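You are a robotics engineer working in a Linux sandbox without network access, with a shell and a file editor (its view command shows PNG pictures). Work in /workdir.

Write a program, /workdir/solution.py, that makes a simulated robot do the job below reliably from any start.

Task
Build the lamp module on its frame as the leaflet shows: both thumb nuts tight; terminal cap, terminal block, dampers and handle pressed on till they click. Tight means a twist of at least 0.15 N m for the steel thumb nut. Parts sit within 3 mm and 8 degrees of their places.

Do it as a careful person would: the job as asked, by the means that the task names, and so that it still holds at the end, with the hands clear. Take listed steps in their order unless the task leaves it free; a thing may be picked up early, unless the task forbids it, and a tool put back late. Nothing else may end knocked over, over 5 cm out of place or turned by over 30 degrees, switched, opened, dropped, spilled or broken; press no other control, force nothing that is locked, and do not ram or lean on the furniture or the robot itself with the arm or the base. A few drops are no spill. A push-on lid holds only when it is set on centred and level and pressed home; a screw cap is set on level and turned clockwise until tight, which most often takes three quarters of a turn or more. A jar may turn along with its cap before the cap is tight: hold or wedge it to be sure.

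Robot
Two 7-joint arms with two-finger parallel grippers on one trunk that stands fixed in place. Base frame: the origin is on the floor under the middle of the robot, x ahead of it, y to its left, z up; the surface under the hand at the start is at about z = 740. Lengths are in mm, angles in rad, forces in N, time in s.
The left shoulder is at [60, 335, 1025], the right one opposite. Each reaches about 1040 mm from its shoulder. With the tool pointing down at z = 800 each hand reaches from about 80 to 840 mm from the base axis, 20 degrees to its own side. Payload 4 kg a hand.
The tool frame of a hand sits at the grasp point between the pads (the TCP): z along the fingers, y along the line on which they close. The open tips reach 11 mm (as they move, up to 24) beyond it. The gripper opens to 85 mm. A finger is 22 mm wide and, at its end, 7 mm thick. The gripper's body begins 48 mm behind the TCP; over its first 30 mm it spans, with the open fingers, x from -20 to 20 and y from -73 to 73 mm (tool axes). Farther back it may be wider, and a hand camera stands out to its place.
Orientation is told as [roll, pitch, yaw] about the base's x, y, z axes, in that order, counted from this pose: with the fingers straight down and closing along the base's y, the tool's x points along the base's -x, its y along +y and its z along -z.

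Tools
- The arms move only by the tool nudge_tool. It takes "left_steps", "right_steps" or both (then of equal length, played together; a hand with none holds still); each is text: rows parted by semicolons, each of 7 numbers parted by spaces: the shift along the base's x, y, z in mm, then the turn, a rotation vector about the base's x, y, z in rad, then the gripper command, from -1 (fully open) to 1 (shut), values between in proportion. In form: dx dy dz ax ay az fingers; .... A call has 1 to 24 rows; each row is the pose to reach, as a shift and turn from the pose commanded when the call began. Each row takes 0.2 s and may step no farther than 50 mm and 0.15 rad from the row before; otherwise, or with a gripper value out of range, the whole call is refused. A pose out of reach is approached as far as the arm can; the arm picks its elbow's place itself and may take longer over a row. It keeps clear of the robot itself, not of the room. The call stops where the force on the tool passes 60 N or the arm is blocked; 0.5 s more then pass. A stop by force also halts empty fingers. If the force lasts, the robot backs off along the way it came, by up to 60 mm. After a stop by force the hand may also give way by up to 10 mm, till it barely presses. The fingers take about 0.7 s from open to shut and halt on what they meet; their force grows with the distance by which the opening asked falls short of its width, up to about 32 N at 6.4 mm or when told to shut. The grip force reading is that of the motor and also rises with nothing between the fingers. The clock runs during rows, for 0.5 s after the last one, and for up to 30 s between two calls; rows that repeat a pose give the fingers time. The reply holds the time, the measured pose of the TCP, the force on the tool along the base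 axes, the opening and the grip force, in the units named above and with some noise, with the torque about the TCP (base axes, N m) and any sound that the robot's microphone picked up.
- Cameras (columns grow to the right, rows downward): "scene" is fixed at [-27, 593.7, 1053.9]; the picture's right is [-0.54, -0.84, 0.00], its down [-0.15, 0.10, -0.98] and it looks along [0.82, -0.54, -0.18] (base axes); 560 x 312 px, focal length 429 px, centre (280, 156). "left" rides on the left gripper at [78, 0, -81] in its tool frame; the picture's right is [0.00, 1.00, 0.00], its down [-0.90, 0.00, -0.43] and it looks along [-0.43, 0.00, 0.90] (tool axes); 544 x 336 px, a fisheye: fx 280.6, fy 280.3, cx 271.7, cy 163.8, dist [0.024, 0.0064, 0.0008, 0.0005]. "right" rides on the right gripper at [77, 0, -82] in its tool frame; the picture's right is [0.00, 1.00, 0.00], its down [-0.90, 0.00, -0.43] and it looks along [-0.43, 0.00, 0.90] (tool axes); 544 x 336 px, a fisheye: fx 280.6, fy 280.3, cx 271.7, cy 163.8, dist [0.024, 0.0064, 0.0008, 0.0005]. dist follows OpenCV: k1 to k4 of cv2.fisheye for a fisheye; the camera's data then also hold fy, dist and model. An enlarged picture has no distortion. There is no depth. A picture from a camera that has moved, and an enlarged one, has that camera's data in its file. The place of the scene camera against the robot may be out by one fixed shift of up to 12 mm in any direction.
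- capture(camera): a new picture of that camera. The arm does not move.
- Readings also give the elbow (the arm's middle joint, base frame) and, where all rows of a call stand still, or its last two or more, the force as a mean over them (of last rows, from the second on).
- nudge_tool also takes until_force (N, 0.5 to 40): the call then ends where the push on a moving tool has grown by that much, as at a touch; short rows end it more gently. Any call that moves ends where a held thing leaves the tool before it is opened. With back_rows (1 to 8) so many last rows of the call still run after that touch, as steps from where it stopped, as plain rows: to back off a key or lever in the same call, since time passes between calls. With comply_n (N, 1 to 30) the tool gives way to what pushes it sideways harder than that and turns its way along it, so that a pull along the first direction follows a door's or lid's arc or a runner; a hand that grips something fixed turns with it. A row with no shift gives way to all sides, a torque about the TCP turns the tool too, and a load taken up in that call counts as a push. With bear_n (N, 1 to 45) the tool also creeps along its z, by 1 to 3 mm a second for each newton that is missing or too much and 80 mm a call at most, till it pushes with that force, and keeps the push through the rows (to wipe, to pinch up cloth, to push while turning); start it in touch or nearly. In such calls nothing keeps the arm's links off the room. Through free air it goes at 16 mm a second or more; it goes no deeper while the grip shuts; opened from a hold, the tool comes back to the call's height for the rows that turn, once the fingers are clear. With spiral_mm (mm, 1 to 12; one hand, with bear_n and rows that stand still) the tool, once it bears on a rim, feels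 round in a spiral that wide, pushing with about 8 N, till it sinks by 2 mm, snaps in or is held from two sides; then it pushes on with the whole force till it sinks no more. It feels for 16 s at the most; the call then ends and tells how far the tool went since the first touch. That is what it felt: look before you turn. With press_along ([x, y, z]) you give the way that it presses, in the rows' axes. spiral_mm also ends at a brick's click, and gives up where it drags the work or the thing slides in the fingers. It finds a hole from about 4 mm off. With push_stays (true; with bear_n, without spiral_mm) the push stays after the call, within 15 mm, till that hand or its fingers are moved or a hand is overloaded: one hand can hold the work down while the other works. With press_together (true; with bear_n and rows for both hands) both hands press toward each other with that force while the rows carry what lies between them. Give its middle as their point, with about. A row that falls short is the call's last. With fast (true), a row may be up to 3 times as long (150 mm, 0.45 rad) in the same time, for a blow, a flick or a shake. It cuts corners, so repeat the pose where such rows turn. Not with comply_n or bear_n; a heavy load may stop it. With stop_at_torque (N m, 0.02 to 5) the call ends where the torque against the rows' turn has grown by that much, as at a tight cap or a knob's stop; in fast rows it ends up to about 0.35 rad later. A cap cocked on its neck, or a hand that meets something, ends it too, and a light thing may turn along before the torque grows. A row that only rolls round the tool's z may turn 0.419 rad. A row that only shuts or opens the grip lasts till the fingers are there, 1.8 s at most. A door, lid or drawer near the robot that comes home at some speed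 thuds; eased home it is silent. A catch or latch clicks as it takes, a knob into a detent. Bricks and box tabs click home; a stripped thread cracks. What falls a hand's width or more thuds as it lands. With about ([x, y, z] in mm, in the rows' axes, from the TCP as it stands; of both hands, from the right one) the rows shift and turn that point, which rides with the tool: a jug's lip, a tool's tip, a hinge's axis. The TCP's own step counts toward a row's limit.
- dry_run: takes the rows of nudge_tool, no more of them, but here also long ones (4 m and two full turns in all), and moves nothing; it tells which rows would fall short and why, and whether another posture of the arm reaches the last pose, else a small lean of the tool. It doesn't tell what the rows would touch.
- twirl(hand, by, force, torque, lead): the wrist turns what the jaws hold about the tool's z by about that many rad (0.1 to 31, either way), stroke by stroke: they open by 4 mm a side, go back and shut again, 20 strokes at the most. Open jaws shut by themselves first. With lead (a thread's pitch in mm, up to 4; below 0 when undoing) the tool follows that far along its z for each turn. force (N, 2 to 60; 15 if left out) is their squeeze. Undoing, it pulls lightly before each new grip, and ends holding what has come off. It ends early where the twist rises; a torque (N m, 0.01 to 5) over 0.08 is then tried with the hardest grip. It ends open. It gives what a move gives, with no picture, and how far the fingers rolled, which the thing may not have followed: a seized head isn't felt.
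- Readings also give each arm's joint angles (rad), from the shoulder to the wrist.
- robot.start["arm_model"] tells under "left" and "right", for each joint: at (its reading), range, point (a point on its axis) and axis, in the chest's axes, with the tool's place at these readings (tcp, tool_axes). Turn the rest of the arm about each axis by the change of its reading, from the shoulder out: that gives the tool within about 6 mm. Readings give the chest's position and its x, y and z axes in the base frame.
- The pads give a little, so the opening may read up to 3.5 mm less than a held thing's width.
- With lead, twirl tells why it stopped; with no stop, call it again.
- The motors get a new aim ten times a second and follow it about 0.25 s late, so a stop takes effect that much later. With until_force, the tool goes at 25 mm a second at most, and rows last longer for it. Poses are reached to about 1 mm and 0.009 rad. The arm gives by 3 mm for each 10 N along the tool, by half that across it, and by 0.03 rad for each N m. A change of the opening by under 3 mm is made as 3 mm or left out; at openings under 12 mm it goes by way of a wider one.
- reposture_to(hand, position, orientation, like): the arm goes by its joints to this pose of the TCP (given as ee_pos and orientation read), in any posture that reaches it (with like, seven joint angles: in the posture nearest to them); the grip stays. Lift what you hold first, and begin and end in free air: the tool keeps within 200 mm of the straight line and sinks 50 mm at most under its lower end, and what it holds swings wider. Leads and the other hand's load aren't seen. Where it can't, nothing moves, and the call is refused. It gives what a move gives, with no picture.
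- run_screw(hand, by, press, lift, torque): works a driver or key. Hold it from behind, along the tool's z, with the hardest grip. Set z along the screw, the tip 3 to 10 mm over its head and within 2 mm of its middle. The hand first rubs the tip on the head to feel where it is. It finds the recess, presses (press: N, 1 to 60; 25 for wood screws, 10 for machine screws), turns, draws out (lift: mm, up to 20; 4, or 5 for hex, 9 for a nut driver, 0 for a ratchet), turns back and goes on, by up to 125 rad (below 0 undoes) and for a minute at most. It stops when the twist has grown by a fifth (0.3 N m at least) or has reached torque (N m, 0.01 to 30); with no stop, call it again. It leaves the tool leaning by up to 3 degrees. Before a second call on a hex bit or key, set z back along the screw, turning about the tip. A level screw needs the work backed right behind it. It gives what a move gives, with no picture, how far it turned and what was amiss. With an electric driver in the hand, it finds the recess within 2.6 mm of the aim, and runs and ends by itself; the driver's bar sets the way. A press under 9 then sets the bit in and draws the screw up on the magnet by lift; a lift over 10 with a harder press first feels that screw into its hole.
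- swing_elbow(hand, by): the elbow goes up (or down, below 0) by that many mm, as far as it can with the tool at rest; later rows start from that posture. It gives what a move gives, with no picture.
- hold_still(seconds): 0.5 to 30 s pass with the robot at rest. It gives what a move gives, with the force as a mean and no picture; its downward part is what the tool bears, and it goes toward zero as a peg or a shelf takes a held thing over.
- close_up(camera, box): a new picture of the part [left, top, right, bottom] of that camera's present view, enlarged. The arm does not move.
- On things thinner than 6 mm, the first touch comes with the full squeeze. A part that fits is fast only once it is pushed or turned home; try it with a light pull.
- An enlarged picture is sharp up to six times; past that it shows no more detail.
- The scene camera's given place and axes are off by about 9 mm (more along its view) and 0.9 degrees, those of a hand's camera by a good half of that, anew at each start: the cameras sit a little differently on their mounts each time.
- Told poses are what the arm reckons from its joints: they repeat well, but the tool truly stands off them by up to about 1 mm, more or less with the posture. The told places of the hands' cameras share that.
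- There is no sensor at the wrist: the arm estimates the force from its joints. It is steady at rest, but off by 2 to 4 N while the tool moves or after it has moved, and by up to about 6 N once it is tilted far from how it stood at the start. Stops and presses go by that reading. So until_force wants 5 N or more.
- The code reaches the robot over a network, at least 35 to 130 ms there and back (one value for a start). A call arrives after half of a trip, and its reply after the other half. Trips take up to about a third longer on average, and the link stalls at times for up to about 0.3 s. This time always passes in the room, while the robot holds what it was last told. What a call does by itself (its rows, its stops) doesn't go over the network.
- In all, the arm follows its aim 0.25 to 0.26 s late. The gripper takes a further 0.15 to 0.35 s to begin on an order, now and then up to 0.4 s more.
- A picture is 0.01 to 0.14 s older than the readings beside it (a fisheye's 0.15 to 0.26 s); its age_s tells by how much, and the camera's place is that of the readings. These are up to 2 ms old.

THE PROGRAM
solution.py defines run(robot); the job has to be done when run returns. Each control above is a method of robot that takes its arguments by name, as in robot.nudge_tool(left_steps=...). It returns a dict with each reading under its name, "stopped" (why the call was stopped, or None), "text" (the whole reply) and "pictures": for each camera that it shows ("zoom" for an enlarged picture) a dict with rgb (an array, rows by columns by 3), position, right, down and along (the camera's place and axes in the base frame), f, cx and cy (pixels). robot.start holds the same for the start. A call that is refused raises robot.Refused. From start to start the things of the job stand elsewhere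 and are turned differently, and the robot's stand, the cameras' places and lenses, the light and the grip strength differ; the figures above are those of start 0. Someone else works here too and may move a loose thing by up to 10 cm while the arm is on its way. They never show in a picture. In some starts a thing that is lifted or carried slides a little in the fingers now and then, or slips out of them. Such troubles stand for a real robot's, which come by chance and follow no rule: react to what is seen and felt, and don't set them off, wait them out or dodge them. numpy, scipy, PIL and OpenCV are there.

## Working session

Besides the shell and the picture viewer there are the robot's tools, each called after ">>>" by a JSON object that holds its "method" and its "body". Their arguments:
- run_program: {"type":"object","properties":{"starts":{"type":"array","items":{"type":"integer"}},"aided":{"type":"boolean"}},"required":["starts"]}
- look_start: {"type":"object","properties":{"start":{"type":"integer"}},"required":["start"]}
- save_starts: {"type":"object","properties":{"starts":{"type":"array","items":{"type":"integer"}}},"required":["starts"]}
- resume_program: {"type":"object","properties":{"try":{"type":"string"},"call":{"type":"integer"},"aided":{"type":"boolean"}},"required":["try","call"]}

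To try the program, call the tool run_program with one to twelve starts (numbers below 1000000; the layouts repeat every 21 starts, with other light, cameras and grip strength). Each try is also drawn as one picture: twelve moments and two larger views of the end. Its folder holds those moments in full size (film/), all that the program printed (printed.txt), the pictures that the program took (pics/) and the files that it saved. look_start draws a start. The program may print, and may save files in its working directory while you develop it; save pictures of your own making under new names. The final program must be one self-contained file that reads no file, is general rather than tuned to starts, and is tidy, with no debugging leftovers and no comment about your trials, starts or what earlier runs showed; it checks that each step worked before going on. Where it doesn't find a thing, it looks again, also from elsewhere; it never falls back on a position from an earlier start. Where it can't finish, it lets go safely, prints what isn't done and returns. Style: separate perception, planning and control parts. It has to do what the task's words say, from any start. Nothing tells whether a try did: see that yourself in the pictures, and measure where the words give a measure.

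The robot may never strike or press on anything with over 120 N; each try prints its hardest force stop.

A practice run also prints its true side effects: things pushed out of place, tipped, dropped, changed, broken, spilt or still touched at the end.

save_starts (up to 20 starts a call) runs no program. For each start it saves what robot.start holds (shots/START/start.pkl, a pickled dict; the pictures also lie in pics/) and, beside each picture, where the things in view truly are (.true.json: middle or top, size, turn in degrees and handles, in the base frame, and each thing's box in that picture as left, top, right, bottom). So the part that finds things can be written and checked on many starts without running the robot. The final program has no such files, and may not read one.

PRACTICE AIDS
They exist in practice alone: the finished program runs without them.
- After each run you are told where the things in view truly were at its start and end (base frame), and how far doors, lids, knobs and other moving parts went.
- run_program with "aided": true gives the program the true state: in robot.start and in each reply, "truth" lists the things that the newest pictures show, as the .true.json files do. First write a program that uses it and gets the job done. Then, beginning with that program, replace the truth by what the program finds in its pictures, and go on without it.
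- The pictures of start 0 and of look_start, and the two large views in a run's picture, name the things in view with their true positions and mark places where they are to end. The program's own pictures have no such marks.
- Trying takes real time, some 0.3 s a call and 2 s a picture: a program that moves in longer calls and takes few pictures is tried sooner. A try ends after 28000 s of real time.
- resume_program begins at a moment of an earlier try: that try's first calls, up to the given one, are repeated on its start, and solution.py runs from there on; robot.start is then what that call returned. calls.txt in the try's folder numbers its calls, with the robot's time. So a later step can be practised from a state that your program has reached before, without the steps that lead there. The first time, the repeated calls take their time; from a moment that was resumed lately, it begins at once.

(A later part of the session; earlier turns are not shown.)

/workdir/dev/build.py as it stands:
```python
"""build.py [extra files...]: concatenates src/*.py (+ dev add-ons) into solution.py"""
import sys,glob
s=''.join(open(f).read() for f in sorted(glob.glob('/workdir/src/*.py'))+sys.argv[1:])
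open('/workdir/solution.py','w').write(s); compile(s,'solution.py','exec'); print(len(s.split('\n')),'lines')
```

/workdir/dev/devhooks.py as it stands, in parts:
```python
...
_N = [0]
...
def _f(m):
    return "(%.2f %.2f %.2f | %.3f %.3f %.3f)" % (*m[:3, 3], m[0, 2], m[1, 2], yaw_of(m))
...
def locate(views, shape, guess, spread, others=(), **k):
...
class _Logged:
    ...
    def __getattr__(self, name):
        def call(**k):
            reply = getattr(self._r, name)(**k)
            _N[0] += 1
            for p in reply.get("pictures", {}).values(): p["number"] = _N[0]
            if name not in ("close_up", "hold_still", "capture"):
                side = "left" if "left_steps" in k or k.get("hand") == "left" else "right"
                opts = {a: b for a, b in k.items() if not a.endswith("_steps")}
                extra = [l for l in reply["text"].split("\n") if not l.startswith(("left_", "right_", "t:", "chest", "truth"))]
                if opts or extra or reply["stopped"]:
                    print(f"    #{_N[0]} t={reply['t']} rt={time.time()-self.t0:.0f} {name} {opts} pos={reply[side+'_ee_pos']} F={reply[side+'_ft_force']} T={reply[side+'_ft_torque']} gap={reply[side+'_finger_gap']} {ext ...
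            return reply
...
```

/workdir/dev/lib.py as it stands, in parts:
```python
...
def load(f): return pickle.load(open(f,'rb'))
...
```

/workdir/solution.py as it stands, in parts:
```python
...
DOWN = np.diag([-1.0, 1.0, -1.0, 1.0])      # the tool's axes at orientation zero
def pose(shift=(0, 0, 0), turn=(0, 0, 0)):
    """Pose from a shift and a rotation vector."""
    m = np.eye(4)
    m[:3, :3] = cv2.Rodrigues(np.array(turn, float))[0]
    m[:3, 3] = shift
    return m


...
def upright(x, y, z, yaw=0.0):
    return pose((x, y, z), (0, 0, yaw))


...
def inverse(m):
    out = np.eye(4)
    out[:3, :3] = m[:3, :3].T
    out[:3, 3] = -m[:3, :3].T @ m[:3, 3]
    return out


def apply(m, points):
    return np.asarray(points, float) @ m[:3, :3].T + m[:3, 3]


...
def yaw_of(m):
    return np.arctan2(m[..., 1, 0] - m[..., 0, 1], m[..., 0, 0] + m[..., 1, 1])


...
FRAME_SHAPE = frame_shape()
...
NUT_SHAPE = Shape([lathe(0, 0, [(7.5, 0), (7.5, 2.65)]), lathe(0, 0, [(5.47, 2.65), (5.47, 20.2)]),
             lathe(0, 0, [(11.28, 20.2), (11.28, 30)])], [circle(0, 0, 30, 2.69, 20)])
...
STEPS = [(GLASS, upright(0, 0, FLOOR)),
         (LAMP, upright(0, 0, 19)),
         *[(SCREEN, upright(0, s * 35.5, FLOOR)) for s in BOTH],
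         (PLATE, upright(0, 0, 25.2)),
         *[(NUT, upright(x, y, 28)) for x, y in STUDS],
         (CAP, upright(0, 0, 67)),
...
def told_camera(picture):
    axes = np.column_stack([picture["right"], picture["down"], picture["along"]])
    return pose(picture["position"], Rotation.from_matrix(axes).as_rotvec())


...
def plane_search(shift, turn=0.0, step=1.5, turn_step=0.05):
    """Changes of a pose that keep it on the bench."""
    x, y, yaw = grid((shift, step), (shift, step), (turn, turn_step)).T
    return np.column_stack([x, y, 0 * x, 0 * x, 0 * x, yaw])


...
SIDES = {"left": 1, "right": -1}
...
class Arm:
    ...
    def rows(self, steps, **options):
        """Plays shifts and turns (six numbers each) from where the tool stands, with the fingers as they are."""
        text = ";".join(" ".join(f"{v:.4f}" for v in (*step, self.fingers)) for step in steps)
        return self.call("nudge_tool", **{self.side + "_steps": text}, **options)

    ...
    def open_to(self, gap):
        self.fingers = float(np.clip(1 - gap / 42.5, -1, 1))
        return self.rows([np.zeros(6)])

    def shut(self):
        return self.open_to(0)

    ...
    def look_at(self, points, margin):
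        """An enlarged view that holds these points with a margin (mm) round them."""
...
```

View /tmp/m.png

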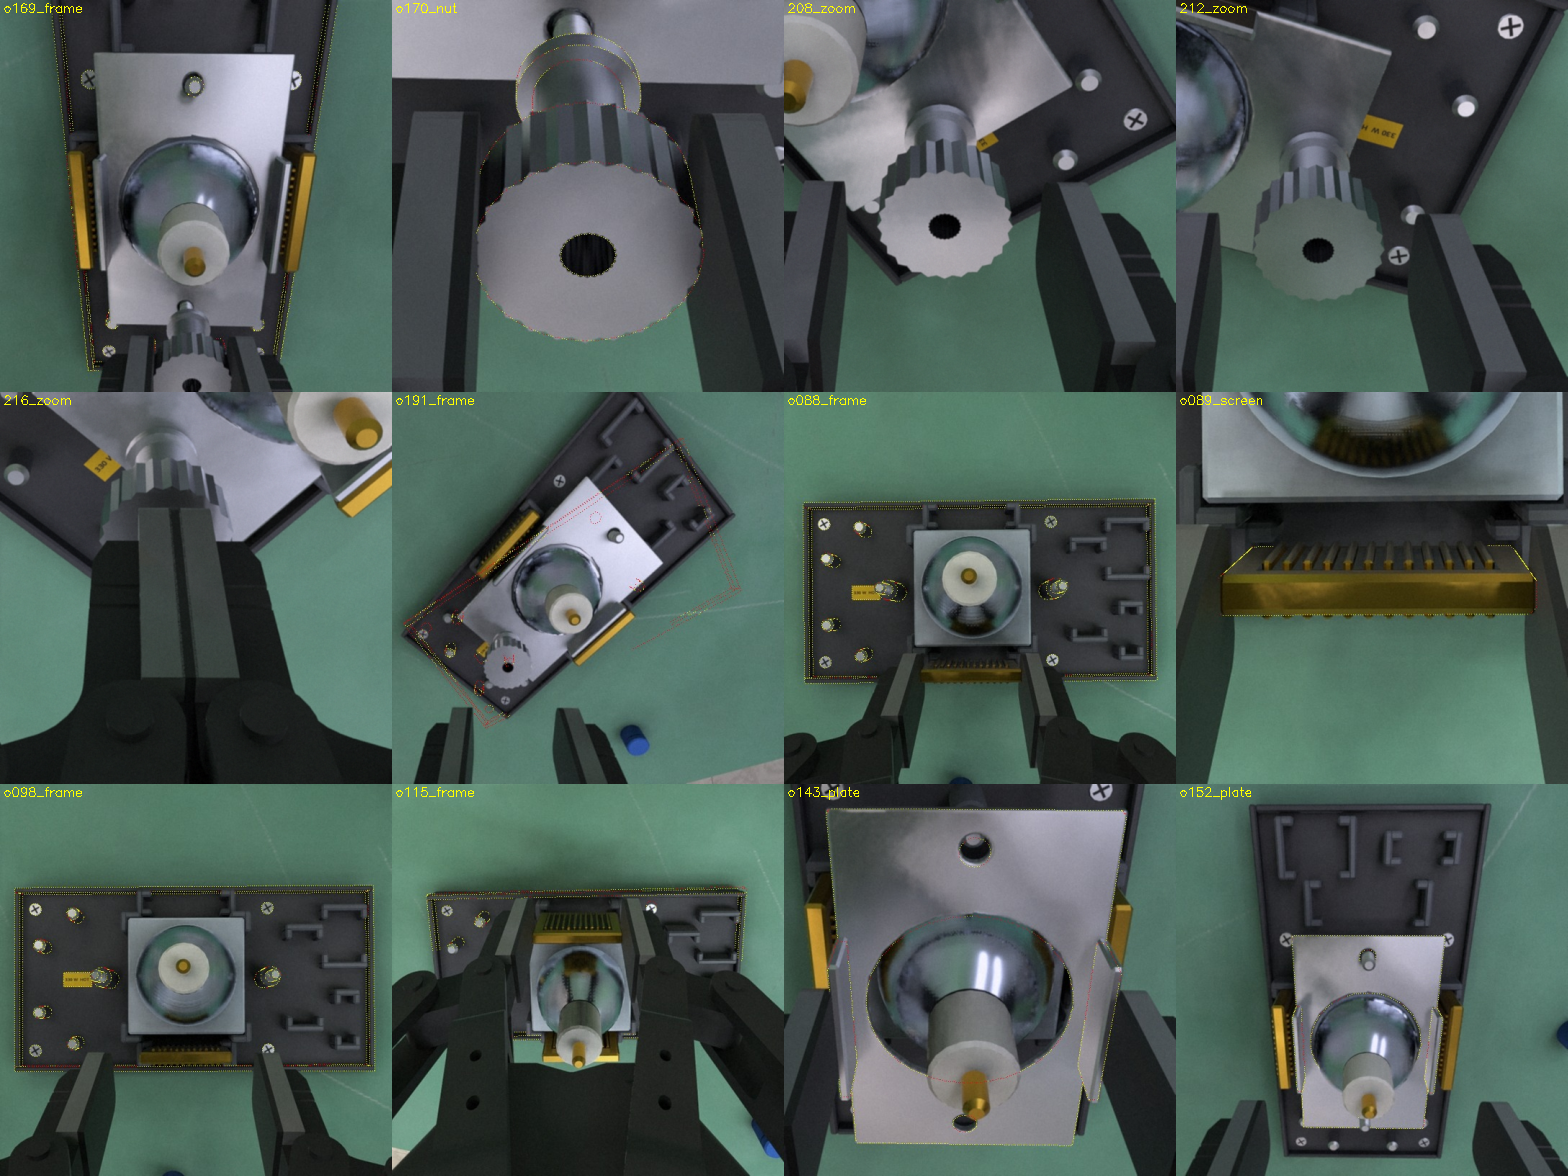

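```bash
cd /workdir
python3 - <<'EOF'
p='dev/devhooks.py'; s=open(p).read()
s=s.replace('''            for p in reply.get("pictures", {}).values(): p["number"] = _N[0]
''','''            for p in reply.get("pictures", {}).values():
                p["number"] = _N[0]
                if name in ("close_up", "capture"):
                    pickle.dump(dict(p, rgb=cv2.imencode(".png", p["rgb"])[1]), open(f"p{_N[0]:03d}.pkl", "wb"))
''')
s=s.replace('''("left_", "right_", "t:", "chest", "truth")''','''("left_", "right_", "t:", "chest", "truth", "left joints", "right joints")''')
s=s.replace('''extra = [l for l in''','''extra = [l[:110] for l in''')
open(p,'w').write(s)
EOF
python3 - <<'EOF'
exec(open('/workdir/dev/lib.py').read())
f=open('/workdir/runs/009_start18/fits.pkl','rb'); F=[]
while True:
    try: F.append(pickle.load(f))
    except EOFError: break
import base64
st={}
for side,num,pic in(('left',169,'199'),('right',88,'107')):
    r=[x for x in F if x['views'][0][0]==num][0]; _,tool,cam,gap=r['views'][0]
    j=json.load(open(f'/workdir/runs/009_start18/pics/{pic}_zoom.json'))
    st[side]=(inverse(tool)@told_camera(j),inverse(tool)@cam); print(st[side][0][:3,3],st[side][1][:3,3])
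    if side=='left': st['frame']=r['place']
s=load('/workdir/shots/18/start.pkl'); st['lens']={h:{k:v for k,v in s['pictures'][h].items() if k!='rgb'} for h in SIDES}
open('/workdir/dev/state9.py','w').write('\nimport pickle,base64\nSTATE=pickle.loads(base64.b64decode(%r))\n'%base64.b64encode(pickle.dumps(st)))
EOF
cat > dev/x2.py <<'EOF'

def resume(robot):
    robot.start['pictures']=STATE['lens']
    arms={s:Arm(robot,s) for s in SIDES}
    for s,a in arms.items(): a.told_mount,a.mount=STATE[s]
    return arms
def run(robot):
    arm=resume(robot)['left']; arm.fingers=1.0; frame=STATE['frame']
    built=[(k.shape,s) for k,s in STEPS[:5]]
    def look():
        nonlocal frame
        v=arm.look_at(apply(frame,FRAME_SHAPE.points),5)
        nut=frame@upright(-38,0,32)
        frame,s=locate([v],FRAME_SHAPE,frame,[5,5,.3,.001,.001,.1],[(k,frame@s) for k,s in built]+[(NUT_SHAPE,nut)],search=plane_search(4.5,.2,1.5,.02),about=nut)
        v=arm.look_at(apply(nut,NUT_SHAPE.points),4)
        p,s=locate([v],NUT_SHAPE,frame@upright(-38,0,32),[.1,.1,3,.003,.003,1e-4],reach_mm=2.5)
        print('NUT',_f(inverse(frame)@p),'frame yaw',yaw_of(frame).round(3),'tool',(inverse(frame)@arm.tool)[:3,3].round(2))
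    def turn(a,**k):
        n=int(abs(a)/.2)+1
        return arm.rows([(0,0,0,0,0,a*(i+1)/n) for i in range(n)],**k)
    look()
    turn(-.7,stop_at_torque=.15)
    for k in range(10):
        arm.open_to(28); turn(1.4); arm.shut()
        r=turn(-1.4,stop_at_torque=.15)
        print('yaw',yaw_of(arm.tool@DOWN))
        look()
        if r['stopped']: break
    print([t for t in r.get('truth',[]) if 'nut' in t['name']])
EOF
python3 dev/build.py dev/state9.py dev/x2.py dev/devhooks.py
```

```text
[ 76.85215512  -0.9170784  -81.08907507] [ 75.82985613  -7.19936895 -74.17059419]
[ 76.57212205   0.78107061 -80.9773514 ] [ 81.60649355   2.73954516 -92.31168283]
946 lines
```

>>> {"method": "resume_program", "body": {"try": "009_start18", "call": 174, "aided": true}}

```text
start 18: the program ran to its end; ended at 329 s after 73 calls; force stops 0; side effects: relamp nut0 is still touched; picture: runs/010_start18/film.png
truly, at the start (base frame, mm): lamp frame middle [658.0, 27.0, 759.0], turned -74.0 degrees; front glass middle [615.0, 191.0, 745.0], turned -55.0 degrees; vent screen middle [770.0, -110.0, 762.0], turned -8.0 degrees; vent screen middle [765.0, -144.0, 762.0], turned -8.0 degrees; reflector lamp middle [804.0, 99.0, 768.0], turned -78.0 degrees; clamp plate middle [746.0, 285.0, 747.0], turned -99.0 degrees; air duct middle [760.0, -182.0, 764.0], turned -8.0 degrees; hour counter card middle [755.0, -219.0, 762.0], turned -8.0 degrees; steel thumb nut middle [610.0, 275.0, 755.0], turned -66.0 degrees; blue damper middle [555.0, 9.0, 748.0], turned -84.0 degrees; steel thumb nut middle [673.0, 342.0, 755.0], turned -73.0 degrees; blue damper middle [578.0, -116.0, 748.0], turned -86.0 degrees; terminal cap middle [724.0, 190.0, 748.0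], turned -121.0 degrees; terminal block middle [800.0, -46.0, 752.0], turned -127.0 degrees; lamp handle middle [631.0, -240.0, 759.0], turned -113.0 degrees; slotted parts holder middle [762.0, -164.0, 748.0], turned -98.0 degrees
truly, at the end (base frame, mm): lamp frame middle [658.0, 27.0, 759.0], turned -74.0 degrees; front glass middle [657.0, 30.0, 751.0], turned -164.0 degrees; vent screen middle [691.0, 40.0, 760.0], turned -74.0 degrees; reflector lamp middle [657.0, 30.0, 788.0], turned -74.0 degrees; clamp plate middle [657.0, 29.0, 774.0], turned -75.0 degrees; air duct middle [760.0, -182.0, 764.0], turned -8.0 degrees; hour counter card middle [755.0, -219.0, 762.0], turned -8.0 degrees; steel thumb nut middle [646.0, 67.0, 787.0], turned -126.0 degrees; blue damper middle [555.0, 9.0, 748.0], turned -84.0 degrees; steel thumb nut middle [673.0, 342.0, 755.0], turned -73.0 degrees; blue damper middle [578.0, -116.0, 748.0], turned -86.0 degrees; terminal cap middle [724.0, 190.0, 748.0], turned -121.0 degrees; terminal block middle [800.0, -46.0, 752.0], turned -127.0 degrees; lamp handle middle [631.0, -240.0, 759.0], turned -113.0 degrees; slotted parts holder middle [763.0, -164.0, 748.0], turned -98.0 degrees; lamp module leaflet middle [970.0, -77.0, 873.0], turned -87.0 degrees
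 0.23 -0.13  0.27] turn=[-0.001  0.002 -0.   ] s=0.58
NUT (-37.81 0.19 32.27 | -0.000 0.003 0.000) frame yaw -1.295 tool [-3.777e+01  2.000e-02  7.692e+01]
    #49 t=303.5 rt=81 nudge_tool {'stop_at_torque': 0.15} pos=[646.0, 66.2, 817.6] F=[0.0, -2.0, 0.3] T=[0.24, 0.03, 0.01] gap=22.3 []
yaw 1.140984999863749
    fit@51 frame (656.31 29.50 740.70 | -0.001 0.005 -1.295) d=[ 0.05  0.   -0.17] turn=[0. 0. 0.] s=0.83
    fit@52 nut (646.21 66.09 772.56 | 0.003 0.005 -1.295) d=[ 0.29 -0.12  0.04] turn=[-0.001  0.004  0.   ] s=0.56
NUT (-37.81 0.25 32.04 | 0.000 0.004 0.000) frame yaw -1.295 tool [-3.776e+01  7.000e-02  7.708e+01]
    #56 t=311.5 rt=93 nudge_tool {'stop_at_torque': 0.15} pos=[645.9, 65.9, 817.5] F=[1.0, -2.2, -1.0] T=[0.25, 0.16, 0.02] gap=22.8 []
yaw 1.1409859999241663
    fit@58 frame (656.23 29.39 740.78 | -0.001 0.005 -1.294) d=[-0.09 -0.11  0.09] turn=[-0.    -0.     0.001] s=0.82
    fit@59 nut (646.04 65.95 772.63 | 0.002 0.006 -1.294) d=[ 0.24 -0.14  0.03] turn=[-0.001  0.003 -0.   ] s=0.59
NUT (-37.80 0.19 32.03 | -0.000 0.003 0.000) frame yaw -1.294 tool [-3.76e+01 -6.00e-02  7.69e+01]
    #63 t=319.8 rt=104 nudge_tool {'stop_at_torque': 0.15} pos=[645.8, 65.7, 816.9] F=[-2.4, -0.3, 0.0] T=[0.12, -0.05, 0.0] gap=22.8 []
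yaw 1.139986499898749
    fit@65 frame (656.20 29.29 740.82 | -0.001 0.005 -1.294) d=[-0.03 -0.1   0.04] turn=[-0.  0. -0.] s=0.82
    fit@66 nut (646.01 65.82 772.54 | 0.001 0.005 -1.294) d=[ 0.22 -0.17 -0.1 ] turn=[-0.     0.002 -0.   ] s=0.56
NUT (-37.77 0.16 31.90 | 0.000 0.002 0.000) frame yaw -1.294 tool [-3.748e+01  2.000e-02  7.626e+01]
    #70 t=327.2 rt=114 nudge_tool {'stop_at_torque': 0.15} pos=[646.5, 65.5, 817.9] F=[-0.2, 0.4, -1.0] T=[-0.27, 0.06, -0.02] gap=21.1 ['stopped in row 3 (left hand): the torque grew by the amount asked; the commanded pose is now the measured one']
yaw 2.1289999999999996
    fit@72 frame (656.66 28.99 741.00 | -0.001 0.004 -1.295) d=[ 0.46 -0.3   0.18] turn=[ 0.     0.    -0.001] s=0.77
    fit@73 nut (646.40 65.70 772.60 | -0.003 0.006 -1.295) d=[ 0.12  0.   -0.22] turn=[-0.002 -0.002  0.   ] s=0.54
NUT (-37.97 0.11 31.78 | -0.002 -0.001 -0.000) frame yaw -1.295 tool [-37.54   0.15  77.07]
[{'name': 'steel thumb nut', 'centre': [646.0, 67.0, 787.0], 'size': [23.0, 23.0, 30.0], 'yaw': -126.0, 'tilt': 0, 'foot_top_z': [772.0, 802.0]}, {'name': 'steel thumb nut', 'centre': [673.0, 342.0, 755.0], 'size': [23.0, 23.0, 30.0], 'yaw': -73.0, 'tilt': 0, 'foot_top_z': [740.0, 770.0]}]
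```

```bash
cd /workdir && grep -v "fit@" runs/010_start18/printed.txt | cut -c1-260
```

```text
NUT (-37.93 0.03 33.49 | -0.001 -0.001 -0.000) frame yaw -1.293 tool [-37.58  -0.08  76.55]
    #3 t=246.9 rt=6 nudge_tool {'stop_at_torque': 0.15} pos=[646.1, 66.0, 817.4] F=[-2.9, 0.0, 2.4] T=[0.02, -0.09, 0.05] gap=22.8 []
    #7 t=253.5 rt=13 nudge_tool {'stop_at_torque': 0.15} pos=[645.9, 65.8, 817.8] F=[-0.4, -3.0, 0.6] T=[0.45, -0.02, 0.01] gap=22.3 []
yaw 1.1420070000309166
NUT (-37.77 0.20 33.19 | 0.000 0.003 0.000) frame yaw -1.294 tool [-3.719e+01  1.000e-02  7.704e+01]
    #14 t=261.3 rt=24 nudge_tool {'stop_at_torque': 0.15} pos=[645.8, 65.6, 817.6] F=[-3.1, -1.2, 0.3] T=[0.29, -0.11, 0.07] gap=21.1 []
yaw 1.1399894999492495
NUT (-37.78 0.21 33.03 | -0.000 0.003 0.000) frame yaw -1.293 tool [-3.701e+01 -4.000e-02  7.683e+01]
    #21 t=269.4 rt=34 nudge_tool {'stop_at_torque': 0.15} pos=[645.7, 65.8, 817.4] F=[0.0, -3.3, -0.4] T=[0.41, -0.02, 0.1] gap=22.1 []
yaw 1.1429949999579163
NUT (-37.80 0.24 32.77 | 0.001 0.005 0.000) frame yaw -1.294 tool [-37.48  -0.23  76.62]
    #28 t=278.9 rt=46 nudge_tool {'stop_at_torque': 0.15} pos=[645.9, 66.1, 817.4] F=[-1.4, -1.2, 0.0] T=[-0.01, -0.25, 0.08] gap=22.8 []
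yaw 1.142984999863749
NUT (-37.80 0.18 32.71 | -0.000 0.003 0.000) frame yaw -1.294 tool [-37.75   0.13  76.71]
    #35 t=287.1 rt=57 nudge_tool {'stop_at_torque': 0.15} pos=[645.7, 65.8, 817.5] F=[0.7, -1.8, -0.8] T=[0.24, 0.17, 0.11] gap=22.8 []
yaw 1.1379879998519982
NUT (-37.78 0.14 32.58 | -0.001 0.001 0.000) frame yaw -1.294 tool [-37.43  -0.19  76.84]
    #42 t=295.4 rt=69 nudge_tool {'stop_at_torque': 0.15} pos=[645.9, 66.2, 817.6] F=[-0.7, -0.9, -0.7] T=[0.08, -0.23, -0.06] gap=21.1 []
yaw 1.1379899999133325
NUT (-37.81 0.19 32.27 | -0.000 0.003 0.000) frame yaw -1.295 tool [-3.777e+01  2.000e-02  7.692e+01]
    #49 t=303.5 rt=81 nudge_tool {'stop_at_torque': 0.15} pos=[646.0, 66.2, 817.6] F=[0.0, -2.0, 0.3] T=[0.24, 0.03, 0.01] gap=22.3 []
yaw 1.140984999863749
NUT (-37.81 0.25 32.04 | 0.000 0.004 0.000) frame yaw -1.295 tool [-3.776e+01  7.000e-02  7.708e+01]
    #56 t=311.5 rt=93 nudge_tool {'stop_at_torque': 0.15} pos=[645.9, 65.9, 817.5] F=[1.0, -2.2, -1.0] T=[0.25, 0.16, 0.02] gap=22.8 []
yaw 1.1409859999241663
NUT (-37.80 0.19 32.03 | -0.000 0.003 0.000) frame yaw -1.294 tool [-3.76e+01 -6.00e-02  7.69e+01]
    #63 t=319.8 rt=104 nudge_tool {'stop_at_torque': 0.15} pos=[645.8, 65.7, 816.9] F=[-2.4, -0.3, 0.0] T=[0.12, -0.05, 0.0] gap=22.8 []
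yaw 1.139986499898749
NUT (-37.77 0.16 31.90 | 0.000 0.002 0.000) frame yaw -1.294 tool [-3.748e+01  2.000e-02  7.626e+01]
    #70 t=327.2 rt=114 nudge_tool {'stop_at_torque': 0.15} pos=[646.5, 65.5, 817.9] F=[-0.2, 0.4, -1.0] T=[-0.27, 0.06, -0.02] gap=21.1 ['stopped in row 3 (left hand): the torque grew by the amount asked; the commanded pose is now the measured one']
yaw 2.1289999999999996
NUT (-37.97 0.11 31.78 | -0.002 -0.001 -0.000) frame yaw -1.295 tool [-37.54   0.15  77.07]
[{'name': 'steel thumb nut', 'centre': [646.0, 67.0, 787.0], 'size': [23.0, 23.0, 30.0], 'yaw': -126.0, 'tilt': 0, 'foot_top_z': [772.0, 802.0]}, {'name': 'steel thumb nut', 'centre': [673.0, 342.0, 755.0], 'size': [23.0, 23.0, 30.0], 'yaw': -73.0, 'tilt': 0, 
```

```bash
cd /workdir
python3 - <<'EOF'
s=open('dev/x2.py').read()
i=s.index("    look()\n    turn(-.7")
s=s[:i]+'''    def play(rows,**k):
        return arm.call('nudge_tool',left_steps=';'.join('0 0 0 0 0 %.4f %.3f'%r for r in rows),**k)
    turn(-.7)
    o=1-28/42.5
    stroke=[(0,o)]+[(a,o) for a in(.35,.7,1.05,1.4)]+[(1.4,1)]+[(a,1) for a in(1.05,.7,.35,0)]+[(0,1)]
    for k in range(8):
        r=play(stroke*2); print('t',r['t'])
        if k%3==1: look()
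    for k in range(10):
        play(stroke[:6])
        r=turn(-1.4,stop_at_torque=.3,bear_n=18)
        print('yaw',yaw_of(arm.tool@DOWN))
        if r['stopped']: break
        look()
    look()
    for k in range(14):
        r=arm.rows([(0,0,0,0,0,-.05)]*3,bear_n=18,push_stays=True)
        print('yaw',yaw_of(arm.tool@DOWN).round(3),'T',arm.torque,[t['yaw'] for t in r.get('truth',[]) if 'nut' in t['name'] or 'frame' in t['name']])
        if k%3==2: look()
    look()
    arm.open_to(28); print(arm.torque); look()
'''
open('dev/x2.py','w').write(s)
EOF
python3 dev/build.py dev/state9.py dev/x2.py dev/devhooks.py
```

```text
958 lines
```

>>> {"method": "resume_program", "body": {"try": "009_start18", "call": 174, "aided": true}}

```text
start 18: the program ran to its end; ended at 375 s after 71 calls; force stops 0; side effects: relamp clamp is still touched; picture: runs/011_start18/film.png
truly, at the start (base frame, mm): lamp frame middle [658.0, 27.0, 759.0], turned -74.0 degrees; front glass middle [615.0, 191.0, 745.0], turned -55.0 degrees; vent screen middle [770.0, -110.0, 762.0], turned -8.0 degrees; vent screen middle [765.0, -144.0, 762.0], turned -8.0 degrees; reflector lamp middle [804.0, 99.0, 768.0], turned -78.0 degrees; clamp plate middle [746.0, 285.0, 747.0], turned -99.0 degrees; air duct middle [760.0, -182.0, 764.0], turned -8.0 degrees; hour counter card middle [755.0, -219.0, 762.0], turned -8.0 degrees; steel thumb nut middle [610.0, 275.0, 755.0], turned -66.0 degrees; blue damper middle [555.0, 9.0, 748.0], turned -84.0 degrees; steel thumb nut middle [673.0, 342.0, 755.0], turned -73.0 degrees; blue damper middle [578.0, -116.0, 748.0], turned -86.0 degrees; terminal cap middle [724.0, 190.0, 748.0], turned -121.0 degrees; terminal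 block middle [800.0, -46.0, 752.0], turned -127.0 degrees; lamp handle middle [631.0, -240.0, 759.0], turned -113.0 degrees; slotted parts holder middle [762.0, -164.0, 748.0], turned -98.0 degrees
truly, at the end (base frame, mm): lamp frame middle [661.0, 23.0, 759.0], turned -75.0 degrees; vent screen middle [626.0, 18.0, 760.0], turned -75.0 degrees; vent screen middle [695.0, 36.0, 760.0], turned -75.0 degrees; reflector lamp middle [661.0, 26.0, 788.0], turned -75.0 degrees; clamp plate middle [660.0, 27.0, 775.0], turned -75.0 degrees; air duct middle [760.0, -182.0, 764.0], turned -8.0 degrees; hour counter card middle [755.0, -219.0, 762.0], turned -8.0 degrees; steel thumb nut middle [651.0, 63.0, 785.0], turned 77.0 degrees; blue damper middle [555.0, 9.0, 748.0], turned -84.0 degrees; steel thumb nut middle [673.0, 342.0, 755.0], turned -73.0 degrees; blue damper middle [578.0, -116.0, 748.0], turned -86.0 degrees; terminal cap middle [724.0, 190.0, 748.0], turned -121.0 degrees; terminal block middle [800.0, -46.0, 752.0], turned -127.0 degrees; lamp handle middle [631.0, -240.0, 759.0], turned -113.0 degrees; slotted parts holder middle [763.0, -164.0, 748.0], turned -98.0 degrees; lamp module leaflet middle [970.0, -77.0, 873.0], turned -87.0 degrees
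 nudge_tool {'bear_n': 18, 'push_stays': True} pos=[649.2, 64.8, 792.9] F=[-5.3, 1.3, 18.1] T=[0.01, -0.18, 0.11] gap=20.8 []
yaw 1.979 T [ 0.01 -0.18  0.11] [-75.0, 91.0, -73.0]
    fit@55 frame (660.05 26.10 740.54 | -0.001 0.004 -1.310) d=[ 0.8  -0.48 -0.02] turn=[ 0.    -0.    -0.002] s=0.75
    fit@56 nut (650.24 62.90 770.12 | -0.002 0.006 -1.310) d=[ 0.02 -0.05 -2.24] turn=[-0.001 -0.001 -0.   ] s=0.58
NUT (-37.96 0.01 29.76 | -0.001 -0.000 -0.000) frame yaw -1.31 tool [-39.93  -0.41  52.54]
    #57 t=365.0 rt=209 nudge_tool {'bear_n': 18, 'push_stays': True} pos=[649.5, 64.8, 792.9] F=[-3.5, 1.9, 18.1] T=[-0.23, -0.02, -0.03] gap=20.8 []
yaw 1.93 T [-0.23 -0.02 -0.03] [-75.0, 89.0, -73.0]
    #58 t=366.2 rt=212 nudge_tool {'bear_n': 18, 'push_stays': True} pos=[649.7, 64.8, 792.9] F=[-4.4, 2.0, 18.1] T=[-0.18, -0.1, 0.02] gap=20.8 []
yaw 1.882 T [-0.18 -0.1   0.02] [-75.0, 86.0, -73.0]
    #59 t=367.4 rt=214 nudge_tool {'bear_n': 18, 'push_stays': True} pos=[649.9, 65.0, 792.9] F=[-3.4, 2.0, 17.6] T=[-0.13, 0.09, 0.13] gap=20.8 []
yaw 1.836 T [-0.13  0.09  0.13] [-75.0, 83.0, -73.0]
    fit@61 frame (660.07 26.16 740.69 | -0.001 0.004 -1.312) d=[0.02 0.06 0.15] turn=[ 0.    -0.    -0.001] s=0.79
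    fit@62 nut (650.34 63.00 770.30 | -0.002 0.005 -1.312) d=[ 0.06 -0.02 -2.22] turn=[-0.001 -0.     0.   ] s=0.53
NUT (-37.98 0.05 29.78 | -0.001 -0.000 -0.000) frame yaw -1.312 tool [-39.89   0.25  52.39]
    #63 t=370.0 rt=222 nudge_tool {'bear_n': 18, 'push_stays': True} pos=[650.2, 65.0, 792.9] F=[-4.6, 0.7, 16.7] T=[-0.07, 0.0, 0.08] gap=20.8 []
yaw 1.786 T [-0.07  0.    0.08] [-75.0, 80.0, -73.0]
    #64 t=371.2 rt=224 nudge_tool {'bear_n': 18, 'push_stays': True} pos=[650.3, 64.9, 792.9] F=[-3.4, 2.6, 18.3] T=[-0.28, -0.14, 0.12] gap=20.8 []
yaw 1.733 T [-0.28 -0.14  0.12] [-75.0, 77.0, -73.0]
    fit@66 frame (660.11 25.78 740.51 | -0.002 0.004 -1.313) d=[ 0.05 -0.38 -0.17] turn=[ 0.    -0.    -0.001] s=0.76
    fit@67 nut (650.42 62.64 770.07 | -0.001 0.005 -1.313) d=[ 0.06 -0.01 -2.27] turn=[-0.001  0.     0.   ] s=0.51
NUT (-37.99 0.06 29.73 | -0.001 0.000 0.000) frame yaw -1.313 tool [-40.07   0.62  52.56]
[ 0.09 -0.13  0.09]
    fit@70 frame (660.34 25.76 740.76 | -0.002 0.004 -1.313) d=[ 0.23 -0.02  0.25] turn=[-0.    -0.    -0.001] s=0.78
    fit@71 nut (650.68 62.57 770.47 | -0.001 0.004 -1.313) d=[ 0.06 -0.07 -2.12] turn=[ 0.     0.001 -0.   ] s=0.47
NUT (-37.92 0.04 29.88 | 0.000 0.001 0.000) frame yaw -1.313 tool [-39.88   0.62  51.52]
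```

```bash
cd /workdir && grep -v "fit@" runs/011_start18/printed.txt | cut -c1-330
```

```text
t 254.2
t 262.4
NUT (-37.78 0.18 32.73 | -0.000 0.002 0.000) frame yaw -1.296 tool [-37.29   0.21  76.92]
t 272.2
t 280.5
t 289.2
NUT (-37.76 0.19 31.53 | -0.000 0.003 0.000) frame yaw -1.297 tool [-37.23  -0.25  76.61]
t 299.2
t 307.4
t 315.3
NUT (-37.80 0.19 30.57 | -0.001 0.003 0.000) frame yaw -1.299 tool [-36.94  -0.27  76.8 ]
    #20 t=322.7 rt=116 nudge_tool {'stop_at_torque': 0.3, 'bear_n': 18} pos=[645.6, 64.4, 815.5] F=[-6.8, 1.1, 16.4] T=[0.38, 0.18, 0.15] gap=21.1 []
yaw 1.1450210003587566
NUT (-37.81 0.17 30.30 | -0.000 0.003 0.000) frame yaw -1.301 tool [-37.09  -0.95  74.76]
    #25 t=331.4 rt=132 nudge_tool {'stop_at_torque': 0.3, 'bear_n': 18} pos=[646.3, 64.7, 802.4] F=[-5.2, 1.4, 17.7] T=[0.11, 0.15, 0.08] gap=20.8 []
yaw 1.1470000000000002
NUT (-37.76 0.27 30.27 | 0.000 0.004 0.000) frame yaw -1.301 tool [-37.29  -0.23  61.68]
    #30 t=340.8 rt=152 nudge_tool {'stop_at_torque': 0.3, 'bear_n': 18} pos=[649.1, 66.4, 793.3] F=[-3.2, 2.5, 17.3] T=[-0.05, -0.17, 0.1] gap=20.8 []
yaw 1.1520140002333377
NUT (-37.81 0.18 29.85 | -0.000 0.003 0.000) frame yaw -1.306 tool [-39.28   1.71  52.82]
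    #35 t=347.2 rt=165 nudge_tool {'stop_at_torque': 0.3, 'bear_n': 18} pos=[646.9, 65.1, 793.2] F=[-1.3, -0.4, 0.2] T=[-0.07, -0.09, -0.05] gap=20.8 ['stopped in row 2 (left hand): the torque grew by the amount asked; the commanded pose is now the measured one']
yaw 2.4229879998519976
NUT (-37.87 -0.07 29.97 | -0.001 -0.002 -0.000) frame yaw -1.304 tool [-39.62  -1.2   52.73]
    #39 t=349.9 rt=172 nudge_tool {'bear_n': 18, 'push_stays': True} pos=[647.1, 65.1, 793.1] F=[-8.3, 0.8, 16.4] T=[0.19, -0.13, 0.06] gap=20.8 []
yaw 2.381 T [ 0.19 -0.13  0.06] [-75.0, 114.0, -73.0]
    #40 t=351.1 rt=174 nudge_tool {'bear_n': 18, 'push_stays': True} pos=[647.4, 65.1, 793.2] F=[-9.1, 0.6, 19.0] T=[0.24, -0.16, 0.07] gap=20.8 []
yaw 2.33 T [ 0.24 -0.16  0.07] [-75.0, 112.0, -73.0]
    #41 t=352.3 rt=177 nudge_tool {'bear_n': 18, 'push_stays': True} pos=[647.6, 65.1, 793.2] F=[-9.2, 0.8, 18.4] T=[0.02, -0.2, 0.11] gap=20.8 []
yaw 2.284 T [ 0.02 -0.2   0.11] [-75.0, 109.0, -73.0]
NUT (-37.94 -0.08 29.92 | -0.001 -0.001 -0.000) frame yaw -1.308 tool [-39.84  -1.02  52.81]
    #45 t=354.9 rt=184 nudge_tool {'bear_n': 18, 'push_stays': True} pos=[648.0, 65.1, 793.1] F=[-6.5, 0.7, 15.1] T=[-0.19, -0.23, 0.06] gap=20.8 []
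yaw 2.232 T [-0.19 -0.23  0.06] [-75.0, 106.0, -73.0]
    #46 t=356.1 rt=186 nudge_tool {'bear_n': 18, 'push_stays': True} pos=[648.3, 65.1, 793.1] F=[-6.7, 2.0, 18.1] T=[-0.13, 0.0, 0.12] gap=20.8 []
yaw 2.18 T [-0.13  0.    0.12] [-75.0, 103.0, -73.0]
    #47 t=357.3 rt=189 nudge_tool {'bear_n': 18, 'push_stays': True} pos=[648.5, 65.1, 793.1] F=[-7.1, 0.7, 17.4] T=[0.08, -0.08, 0.04] gap=20.8 []
yaw 2.129 T [ 0.08 -0.08  0.04] [-75.0, 100.0, -73.0]
NUT (-37.94 0.10 29.90 | -0.001 -0.001 -0.000) frame yaw -1.308 tool [-3.977e+01 -5.000e-02  5.282e+01]
    #51 t=359.9 rt=196 nudge_tool {'bear_n': 18, 'push_stays': True} pos=[649.1, 65.2, 793.2] F=[-7.1, 2.4, 17.1] T=[-0.18, -0.04, 0.09] gap=20.8 []
yaw 2.082 T [-0.18 -0.04  0.09] [-75.0, 97.0, -73.0]
    #52 t=361.1 rt=199 nudge_tool {'bear_n': 18, 'push_stays': True} pos=[649.3, 65.1, 793.1] F=[-7.8, 2.7, 17.4] T=[-0.05, -0.24, 0.03] gap=20.8 []
yaw 2.032 T [-0.05 -0.24  0.03] [-75.0, 94.0, -73.0]
    #53 t=362.3 rt=201 nudge_tool {'bear_n': 18, 'push_stays': True} pos=[649.2, 64.8, 792.9] F=[-5.3, 1.3, 18.1] T=[0.01, -0.18, 0.11] gap=20.8 []
yaw 1.979 T [ 0.01 -0.18  0.11] [-75.0, 91.0, -73.0]
NUT (-37.96 0.01 29.76 | -0.001 -0.000 -0.000) frame yaw -1.31 tool [-39.93  -0.41  52.54]
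    #57 t=365.0 rt=209 nudge_tool {'bear_n': 18, 'push_stays': True} pos=[649.5, 64.8, 792.9] F=[-3.5, 1.9, 18.1] T=[-0.23, -0.02, -0.03] gap=20.8 []
yaw 1.93 T [-0.23 -0.02 -0.03] [-75.0, 89.0, -73.0]
    #58 t=366.2 rt=212 nudge_tool {'bear_n': 18, 'push_stays': True} pos=[649.7, 64.8, 792.9] F=[-4.4, 2.0, 18.1] T=[-0.18, -0.1, 0.02] gap=20.8 []
yaw 1.882 T [-0.18 -0.1   0.02] [-75.0, 86.0, -73.0]
    #59 t=367.4 rt=214 nudge_tool {'bear_n': 18, 'push_stays': True} pos=[649.9, 65.0, 792.9] F=[-3.4, 2.0, 17.6] T=[-0.13, 0.09, 0.13] gap=20.8 []
yaw 1.836 T [-0.13  0.09  0.13] [-75.0, 83.0, -73.0]
NUT (-37.98 0.05 29.78 | -0.001 -0.000 -0.000) frame yaw -1.312 tool [-39.89   0.25  52.39]
    #63 t=370.0 rt=222 nudge_tool {'bear_n': 18, 'push_stays': True} pos=[650.2, 65.0, 792.9] F=[-4.6, 0.7, 16.7] T=[-0.07, 0.0, 0.08] gap=20.8 []
yaw 1.786 T [-0.07  0.    0.08] [-75.0, 80.0, -73.0]
    #64 t=371.2 rt=224 nudge_tool {'bear_n': 18, 'push_stays': True} pos=[650.3, 64.9, 792.9] F=[-3.4, 2.6, 18.3] T=[-0.28, -0.14, 0.12] gap=20.8 []
yaw 1.733 T [-0.28 -0.14  0.12] [-75.0, 77.0, -73.0]
NUT (-37.99 0.06 29.73 | -0.001 0.000 0.000) frame yaw -1.313 tool [-40.07   0.62  52.56]
[ 0.09 -0.13  0.09]
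NUT (-37.92 0.04 29.88 | 0.000 0.001 0.000) frame yaw -1.313 tool [-39.88   0.62  51.52]
```

```bash
cd /workdir && sed -n 186,196p runs/011_start18/calls.txt; wc -l runs/011_start18/calls.txt
python3 - <<'EOF'
s=open('dev/x2.py').read()
i=s.index("    turn(-.7)\n")
s=s[:i]+'''    o=1-28/42.5
    stroke=[(0,o)]+[(a,o) for a in(.35,.7,1.05,1.4)]+[(1.4,1)]+[(a,1) for a in(1.05,.7,.35,0)]+[(0,1)]
    play(stroke*2); look()
    y0=None; done=0
    for k in range(8):
        play(stroke[:6])
        for j in range(7):
            r=arm.rows([(0,0,0,0,0,-.1)]+[(0,0,0,0,0,-.2)]*3)
            y=[t['yaw'] for t in r.get('truth',[]) if 'nut' in t['name'] or 'frame' in t['name']]
            print('yaw',yaw_of(arm.tool@DOWN).round(3),'T',arm.torque,'F',arm.force,'gap',arm.gap,r['left_grip_force'],y)
            y0=y0 or y[0]
            if abs(y[0]-y0)>12: done=1; break
        look()
        if done: break
    for j in range(3):
        r=arm.rows([(0,0,0,0,0,.05)]*3)
        y=[t['yaw'] for t in r.get('truth',[]) if 'nut' in t['name'] or 'frame' in t['name']]
        print('back yaw',yaw_of(arm.tool@DOWN).round(3),'T',arm.torque,'F',arm.force,'gap',arm.gap,r['left_grip_force'],y)
    arm.open_to(28); print(arm.torque); look()
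'''
open('dev/x2.py','w').write(s)
EOF
python3 dev/build.py dev/state9.py dev/x2.py dev/devhooks.py
```

```text
186 290.6 s close_up
187 299.2 s nudge_tool
188 307.4 s nudge_tool
189 315.3 s nudge_tool
190 316.4 s hold_still
191 316.5 s close_up
192 316.7 s close_up
193 320.0 s nudge_tool
194 322.7 s nudge_tool
195 323.8 s hold_still
196 323.9 s close_up
245 runs/011_start18/calls.txt
958 lines
```

>>> {"method": "resume_program", "body": {"try": "011_start18", "call": 189, "aided": true}}

```text
start 18: the program ran to its end; ended at 450 s after 99 calls; force stops 0; side effects: none; picture: runs/012_start18/film.png
truly, at the start (base frame, mm): lamp frame middle [658.0, 27.0, 759.0], turned -74.0 degrees; front glass middle [615.0, 191.0, 745.0], turned -55.0 degrees; vent screen middle [770.0, -110.0, 762.0], turned -8.0 degrees; vent screen middle [765.0, -144.0, 762.0], turned -8.0 degrees; reflector lamp middle [804.0, 99.0, 768.0], turned -78.0 degrees; clamp plate middle [746.0, 285.0, 747.0], turned -99.0 degrees; air duct middle [760.0, -182.0, 764.0], turned -8.0 degrees; hour counter card middle [755.0, -219.0, 762.0], turned -8.0 degrees; steel thumb nut middle [610.0, 275.0, 755.0], turned -66.0 degrees; blue damper middle [555.0, 9.0, 748.0], turned -84.0 degrees; steel thumb nut middle [673.0, 342.0, 755.0], turned -73.0 degrees; blue damper middle [578.0, -116.0, 748.0], turned -86.0 degrees; terminal cap middle [724.0, 190.0, 748.0], turned -121.0 degrees; terminal block middle [800.0, -46.0, 752.0], turned -127.0 degrees; lamp handle middle [631.0, -240.0, 759.0], turned -113.0 degrees; slotted parts holder middle [762.0, -164.0, 748.0], turned -98.0 degrees
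truly, at the end (base frame, mm): lamp frame middle [658.0, 26.0, 759.0], turned -75.0 degrees; vent screen middle [622.0, 20.0, 760.0], turned -75.0 degrees; vent screen middle [691.0, 39.0, 760.0], turned -75.0 degrees; reflector lamp middle [657.0, 29.0, 788.0], turned -75.0 degrees; clamp plate middle [657.0, 29.0, 774.0], turned -75.0 degrees; air duct middle [760.0, -182.0, 764.0], turned -8.0 degrees; hour counter card middle [755.0, -219.0, 762.0], turned -8.0 degrees; steel thumb nut middle [647.0, 66.0, 784.0], turned -19.0 degrees; blue damper middle [555.0, 9.0, 748.0], turned -84.0 degrees; steel thumb nut middle [673.0, 342.0, 755.0], turned -73.0 degrees; blue damper middle [578.0, -116.0, 748.0], turned -86.0 degrees; terminal cap middle [724.0, 190.0, 748.0], turned -121.0 degrees; terminal block middle [800.0, -46.0, 752.0], turned -127.0 degrees; lamp handle middle [631.0, -240.0, 759.0], turned -113.0 degrees; slotted parts holder middle [763.0, -164.0, 748.0], turned -98.0 degrees; lamp module leaflet middle [970.0, -77.0, 873.0], turned -87.0 degrees
.000) frame yaw -1.306 tool [-38.17   0.56  76.99]
yaw 2.342 T [ 0.14 -0.24 -0.07] F [-1.3 -1.8  1.1] gap 22.3 39.0 [-75.0, 122.0, -73.0]
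yaw 2.14 T [ 0.   -0.12 -0.04] F [-0.9 -0.6  0.9] gap 22.3 38.3 [-75.0, 110.0, -73.0]
yaw 1.939 T [ 0.13 -0.12  0.03] F [-0.8 -1.3  0.7] gap 22.3 38.8 [-75.0, 99.0, -73.0]
yaw 1.742 T [ 0.36 -0.2  -0.01] F [-0.5 -1.9  0.3] gap 22.3 38.7 [-75.0, 88.0, -73.0]
yaw 1.539 T [ 0.04 -0.08  0.  ] F [ 0.  -1.3  0.3] gap 22.3 39.3 [-75.0, 76.0, -73.0]
yaw 1.344 T [ 0.27 -0.11  0.  ] F [-1.4 -2.6  0.4] gap 22.3 38.7 [-75.0, 65.0, -73.0]
yaw 1.145 T [-0.05  0.07  0.1 ] F [-0.2 -0.7  1. ] gap 22.3 38.7 [-75.0, 53.0, -73.0]
    fit@80 frame (656.16 28.84 740.80 | -0.001 0.005 -1.307) d=[ 0.2   0.38 -0.  ] turn=[ 0.    -0.    -0.001] s=0.82
    fit@81 nut (646.38 65.55 769.54 | 0.002 0.006 -1.307) d=[ 0.19 -0.13 -3.07] turn=[-0.002  0.004  0.   ] s=0.53
NUT (-37.84 0.15 28.93 | -0.001 0.004 0.000) frame yaw -1.307 tool [-38.09   0.51  77.19]
yaw 2.341 T [ 0.17 -0.18  0.04] F [-1.  -1.8  0.8] gap 22.8 39.0 [-75.0, 41.0, -73.0]
yaw 2.14 T [ 0.06 -0.17  0.01] F [-1.6 -0.4  0.2] gap 22.8 38.6 [-75.0, 30.0, -73.0]
yaw 1.943 T [ 0.1  -0.02 -0.05] F [ 0.2 -1.  -0.7] gap 22.8 38.9 [-75.0, 19.0, -73.0]
yaw 1.738 T [ 0.19 -0.24 -0.05] F [-1.6 -2.6  0.1] gap 22.8 38.2 [-75.0, 7.0, -73.0]
yaw 1.541 T [ 0.18  0.15 -0.1 ] F [ 0.5 -1.5  0.6] gap 22.8 39.2 [-75.0, -4.0, -73.0]
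yaw 1.342 T [ 0.17 -0.12  0.03] F [-0.1 -1.6 -0.9] gap 22.8 39.0 [-75.0, -16.0, -73.0]
yaw 1.14 T [ 0.16  0.   -0.09] F [-0.3 -1.6  0.4] gap 22.8 38.8 [-75.0, -27.0, -73.0]
    fit@91 frame (656.20 28.87 740.80 | -0.001 0.005 -1.307) d=[0.04 0.03 0.01] turn=[ 0. -0. -0.] s=0.80
    fit@92 nut (646.48 65.58 769.30 | 0.002 0.005 -1.307) d=[ 0.23 -0.13 -3.31] turn=[-0.001  0.003  0.   ] s=0.54
NUT (-37.84 0.19 28.68 | 0.000 0.003 0.000) frame yaw -1.307 tool [-37.73   0.15  77.38]
back yaw 1.19 T [ 0.27 -0.14 -0.12] F [-0.3 -2.2 -0.1] gap 22.8 38.4 [-75.0, -24.0, -73.0]
back yaw 1.235 T [ 0.26 -0.24  0.  ] F [-0.8 -1.7  0.2] gap 22.8 39.1 [-75.0, -22.0, -73.0]
back yaw 1.293 T [0.2  0.14 0.03] F [ 1.  -1.2 -0.5] gap 22.8 39.0 [-75.0, -19.0, -73.0]
[0.22 0.17 0.02]
    fit@98 frame (656.20 29.08 740.60 | -0.001 0.005 -1.307) d=[ 0.    0.21 -0.21] turn=[0. 0. 0.] s=0.75
    fit@99 nut (646.52 65.77 769.08 | 0.000 0.006 -1.307) d=[ 0.27 -0.14 -3.34] turn=[-0.002  0.002 -0.   ] s=0.52
NUT (-37.81 0.23 28.66 | -0.001 0.002 0.000) frame yaw -1.307 tool [-3.745e+01  7.000e-02  7.758e+01]
```

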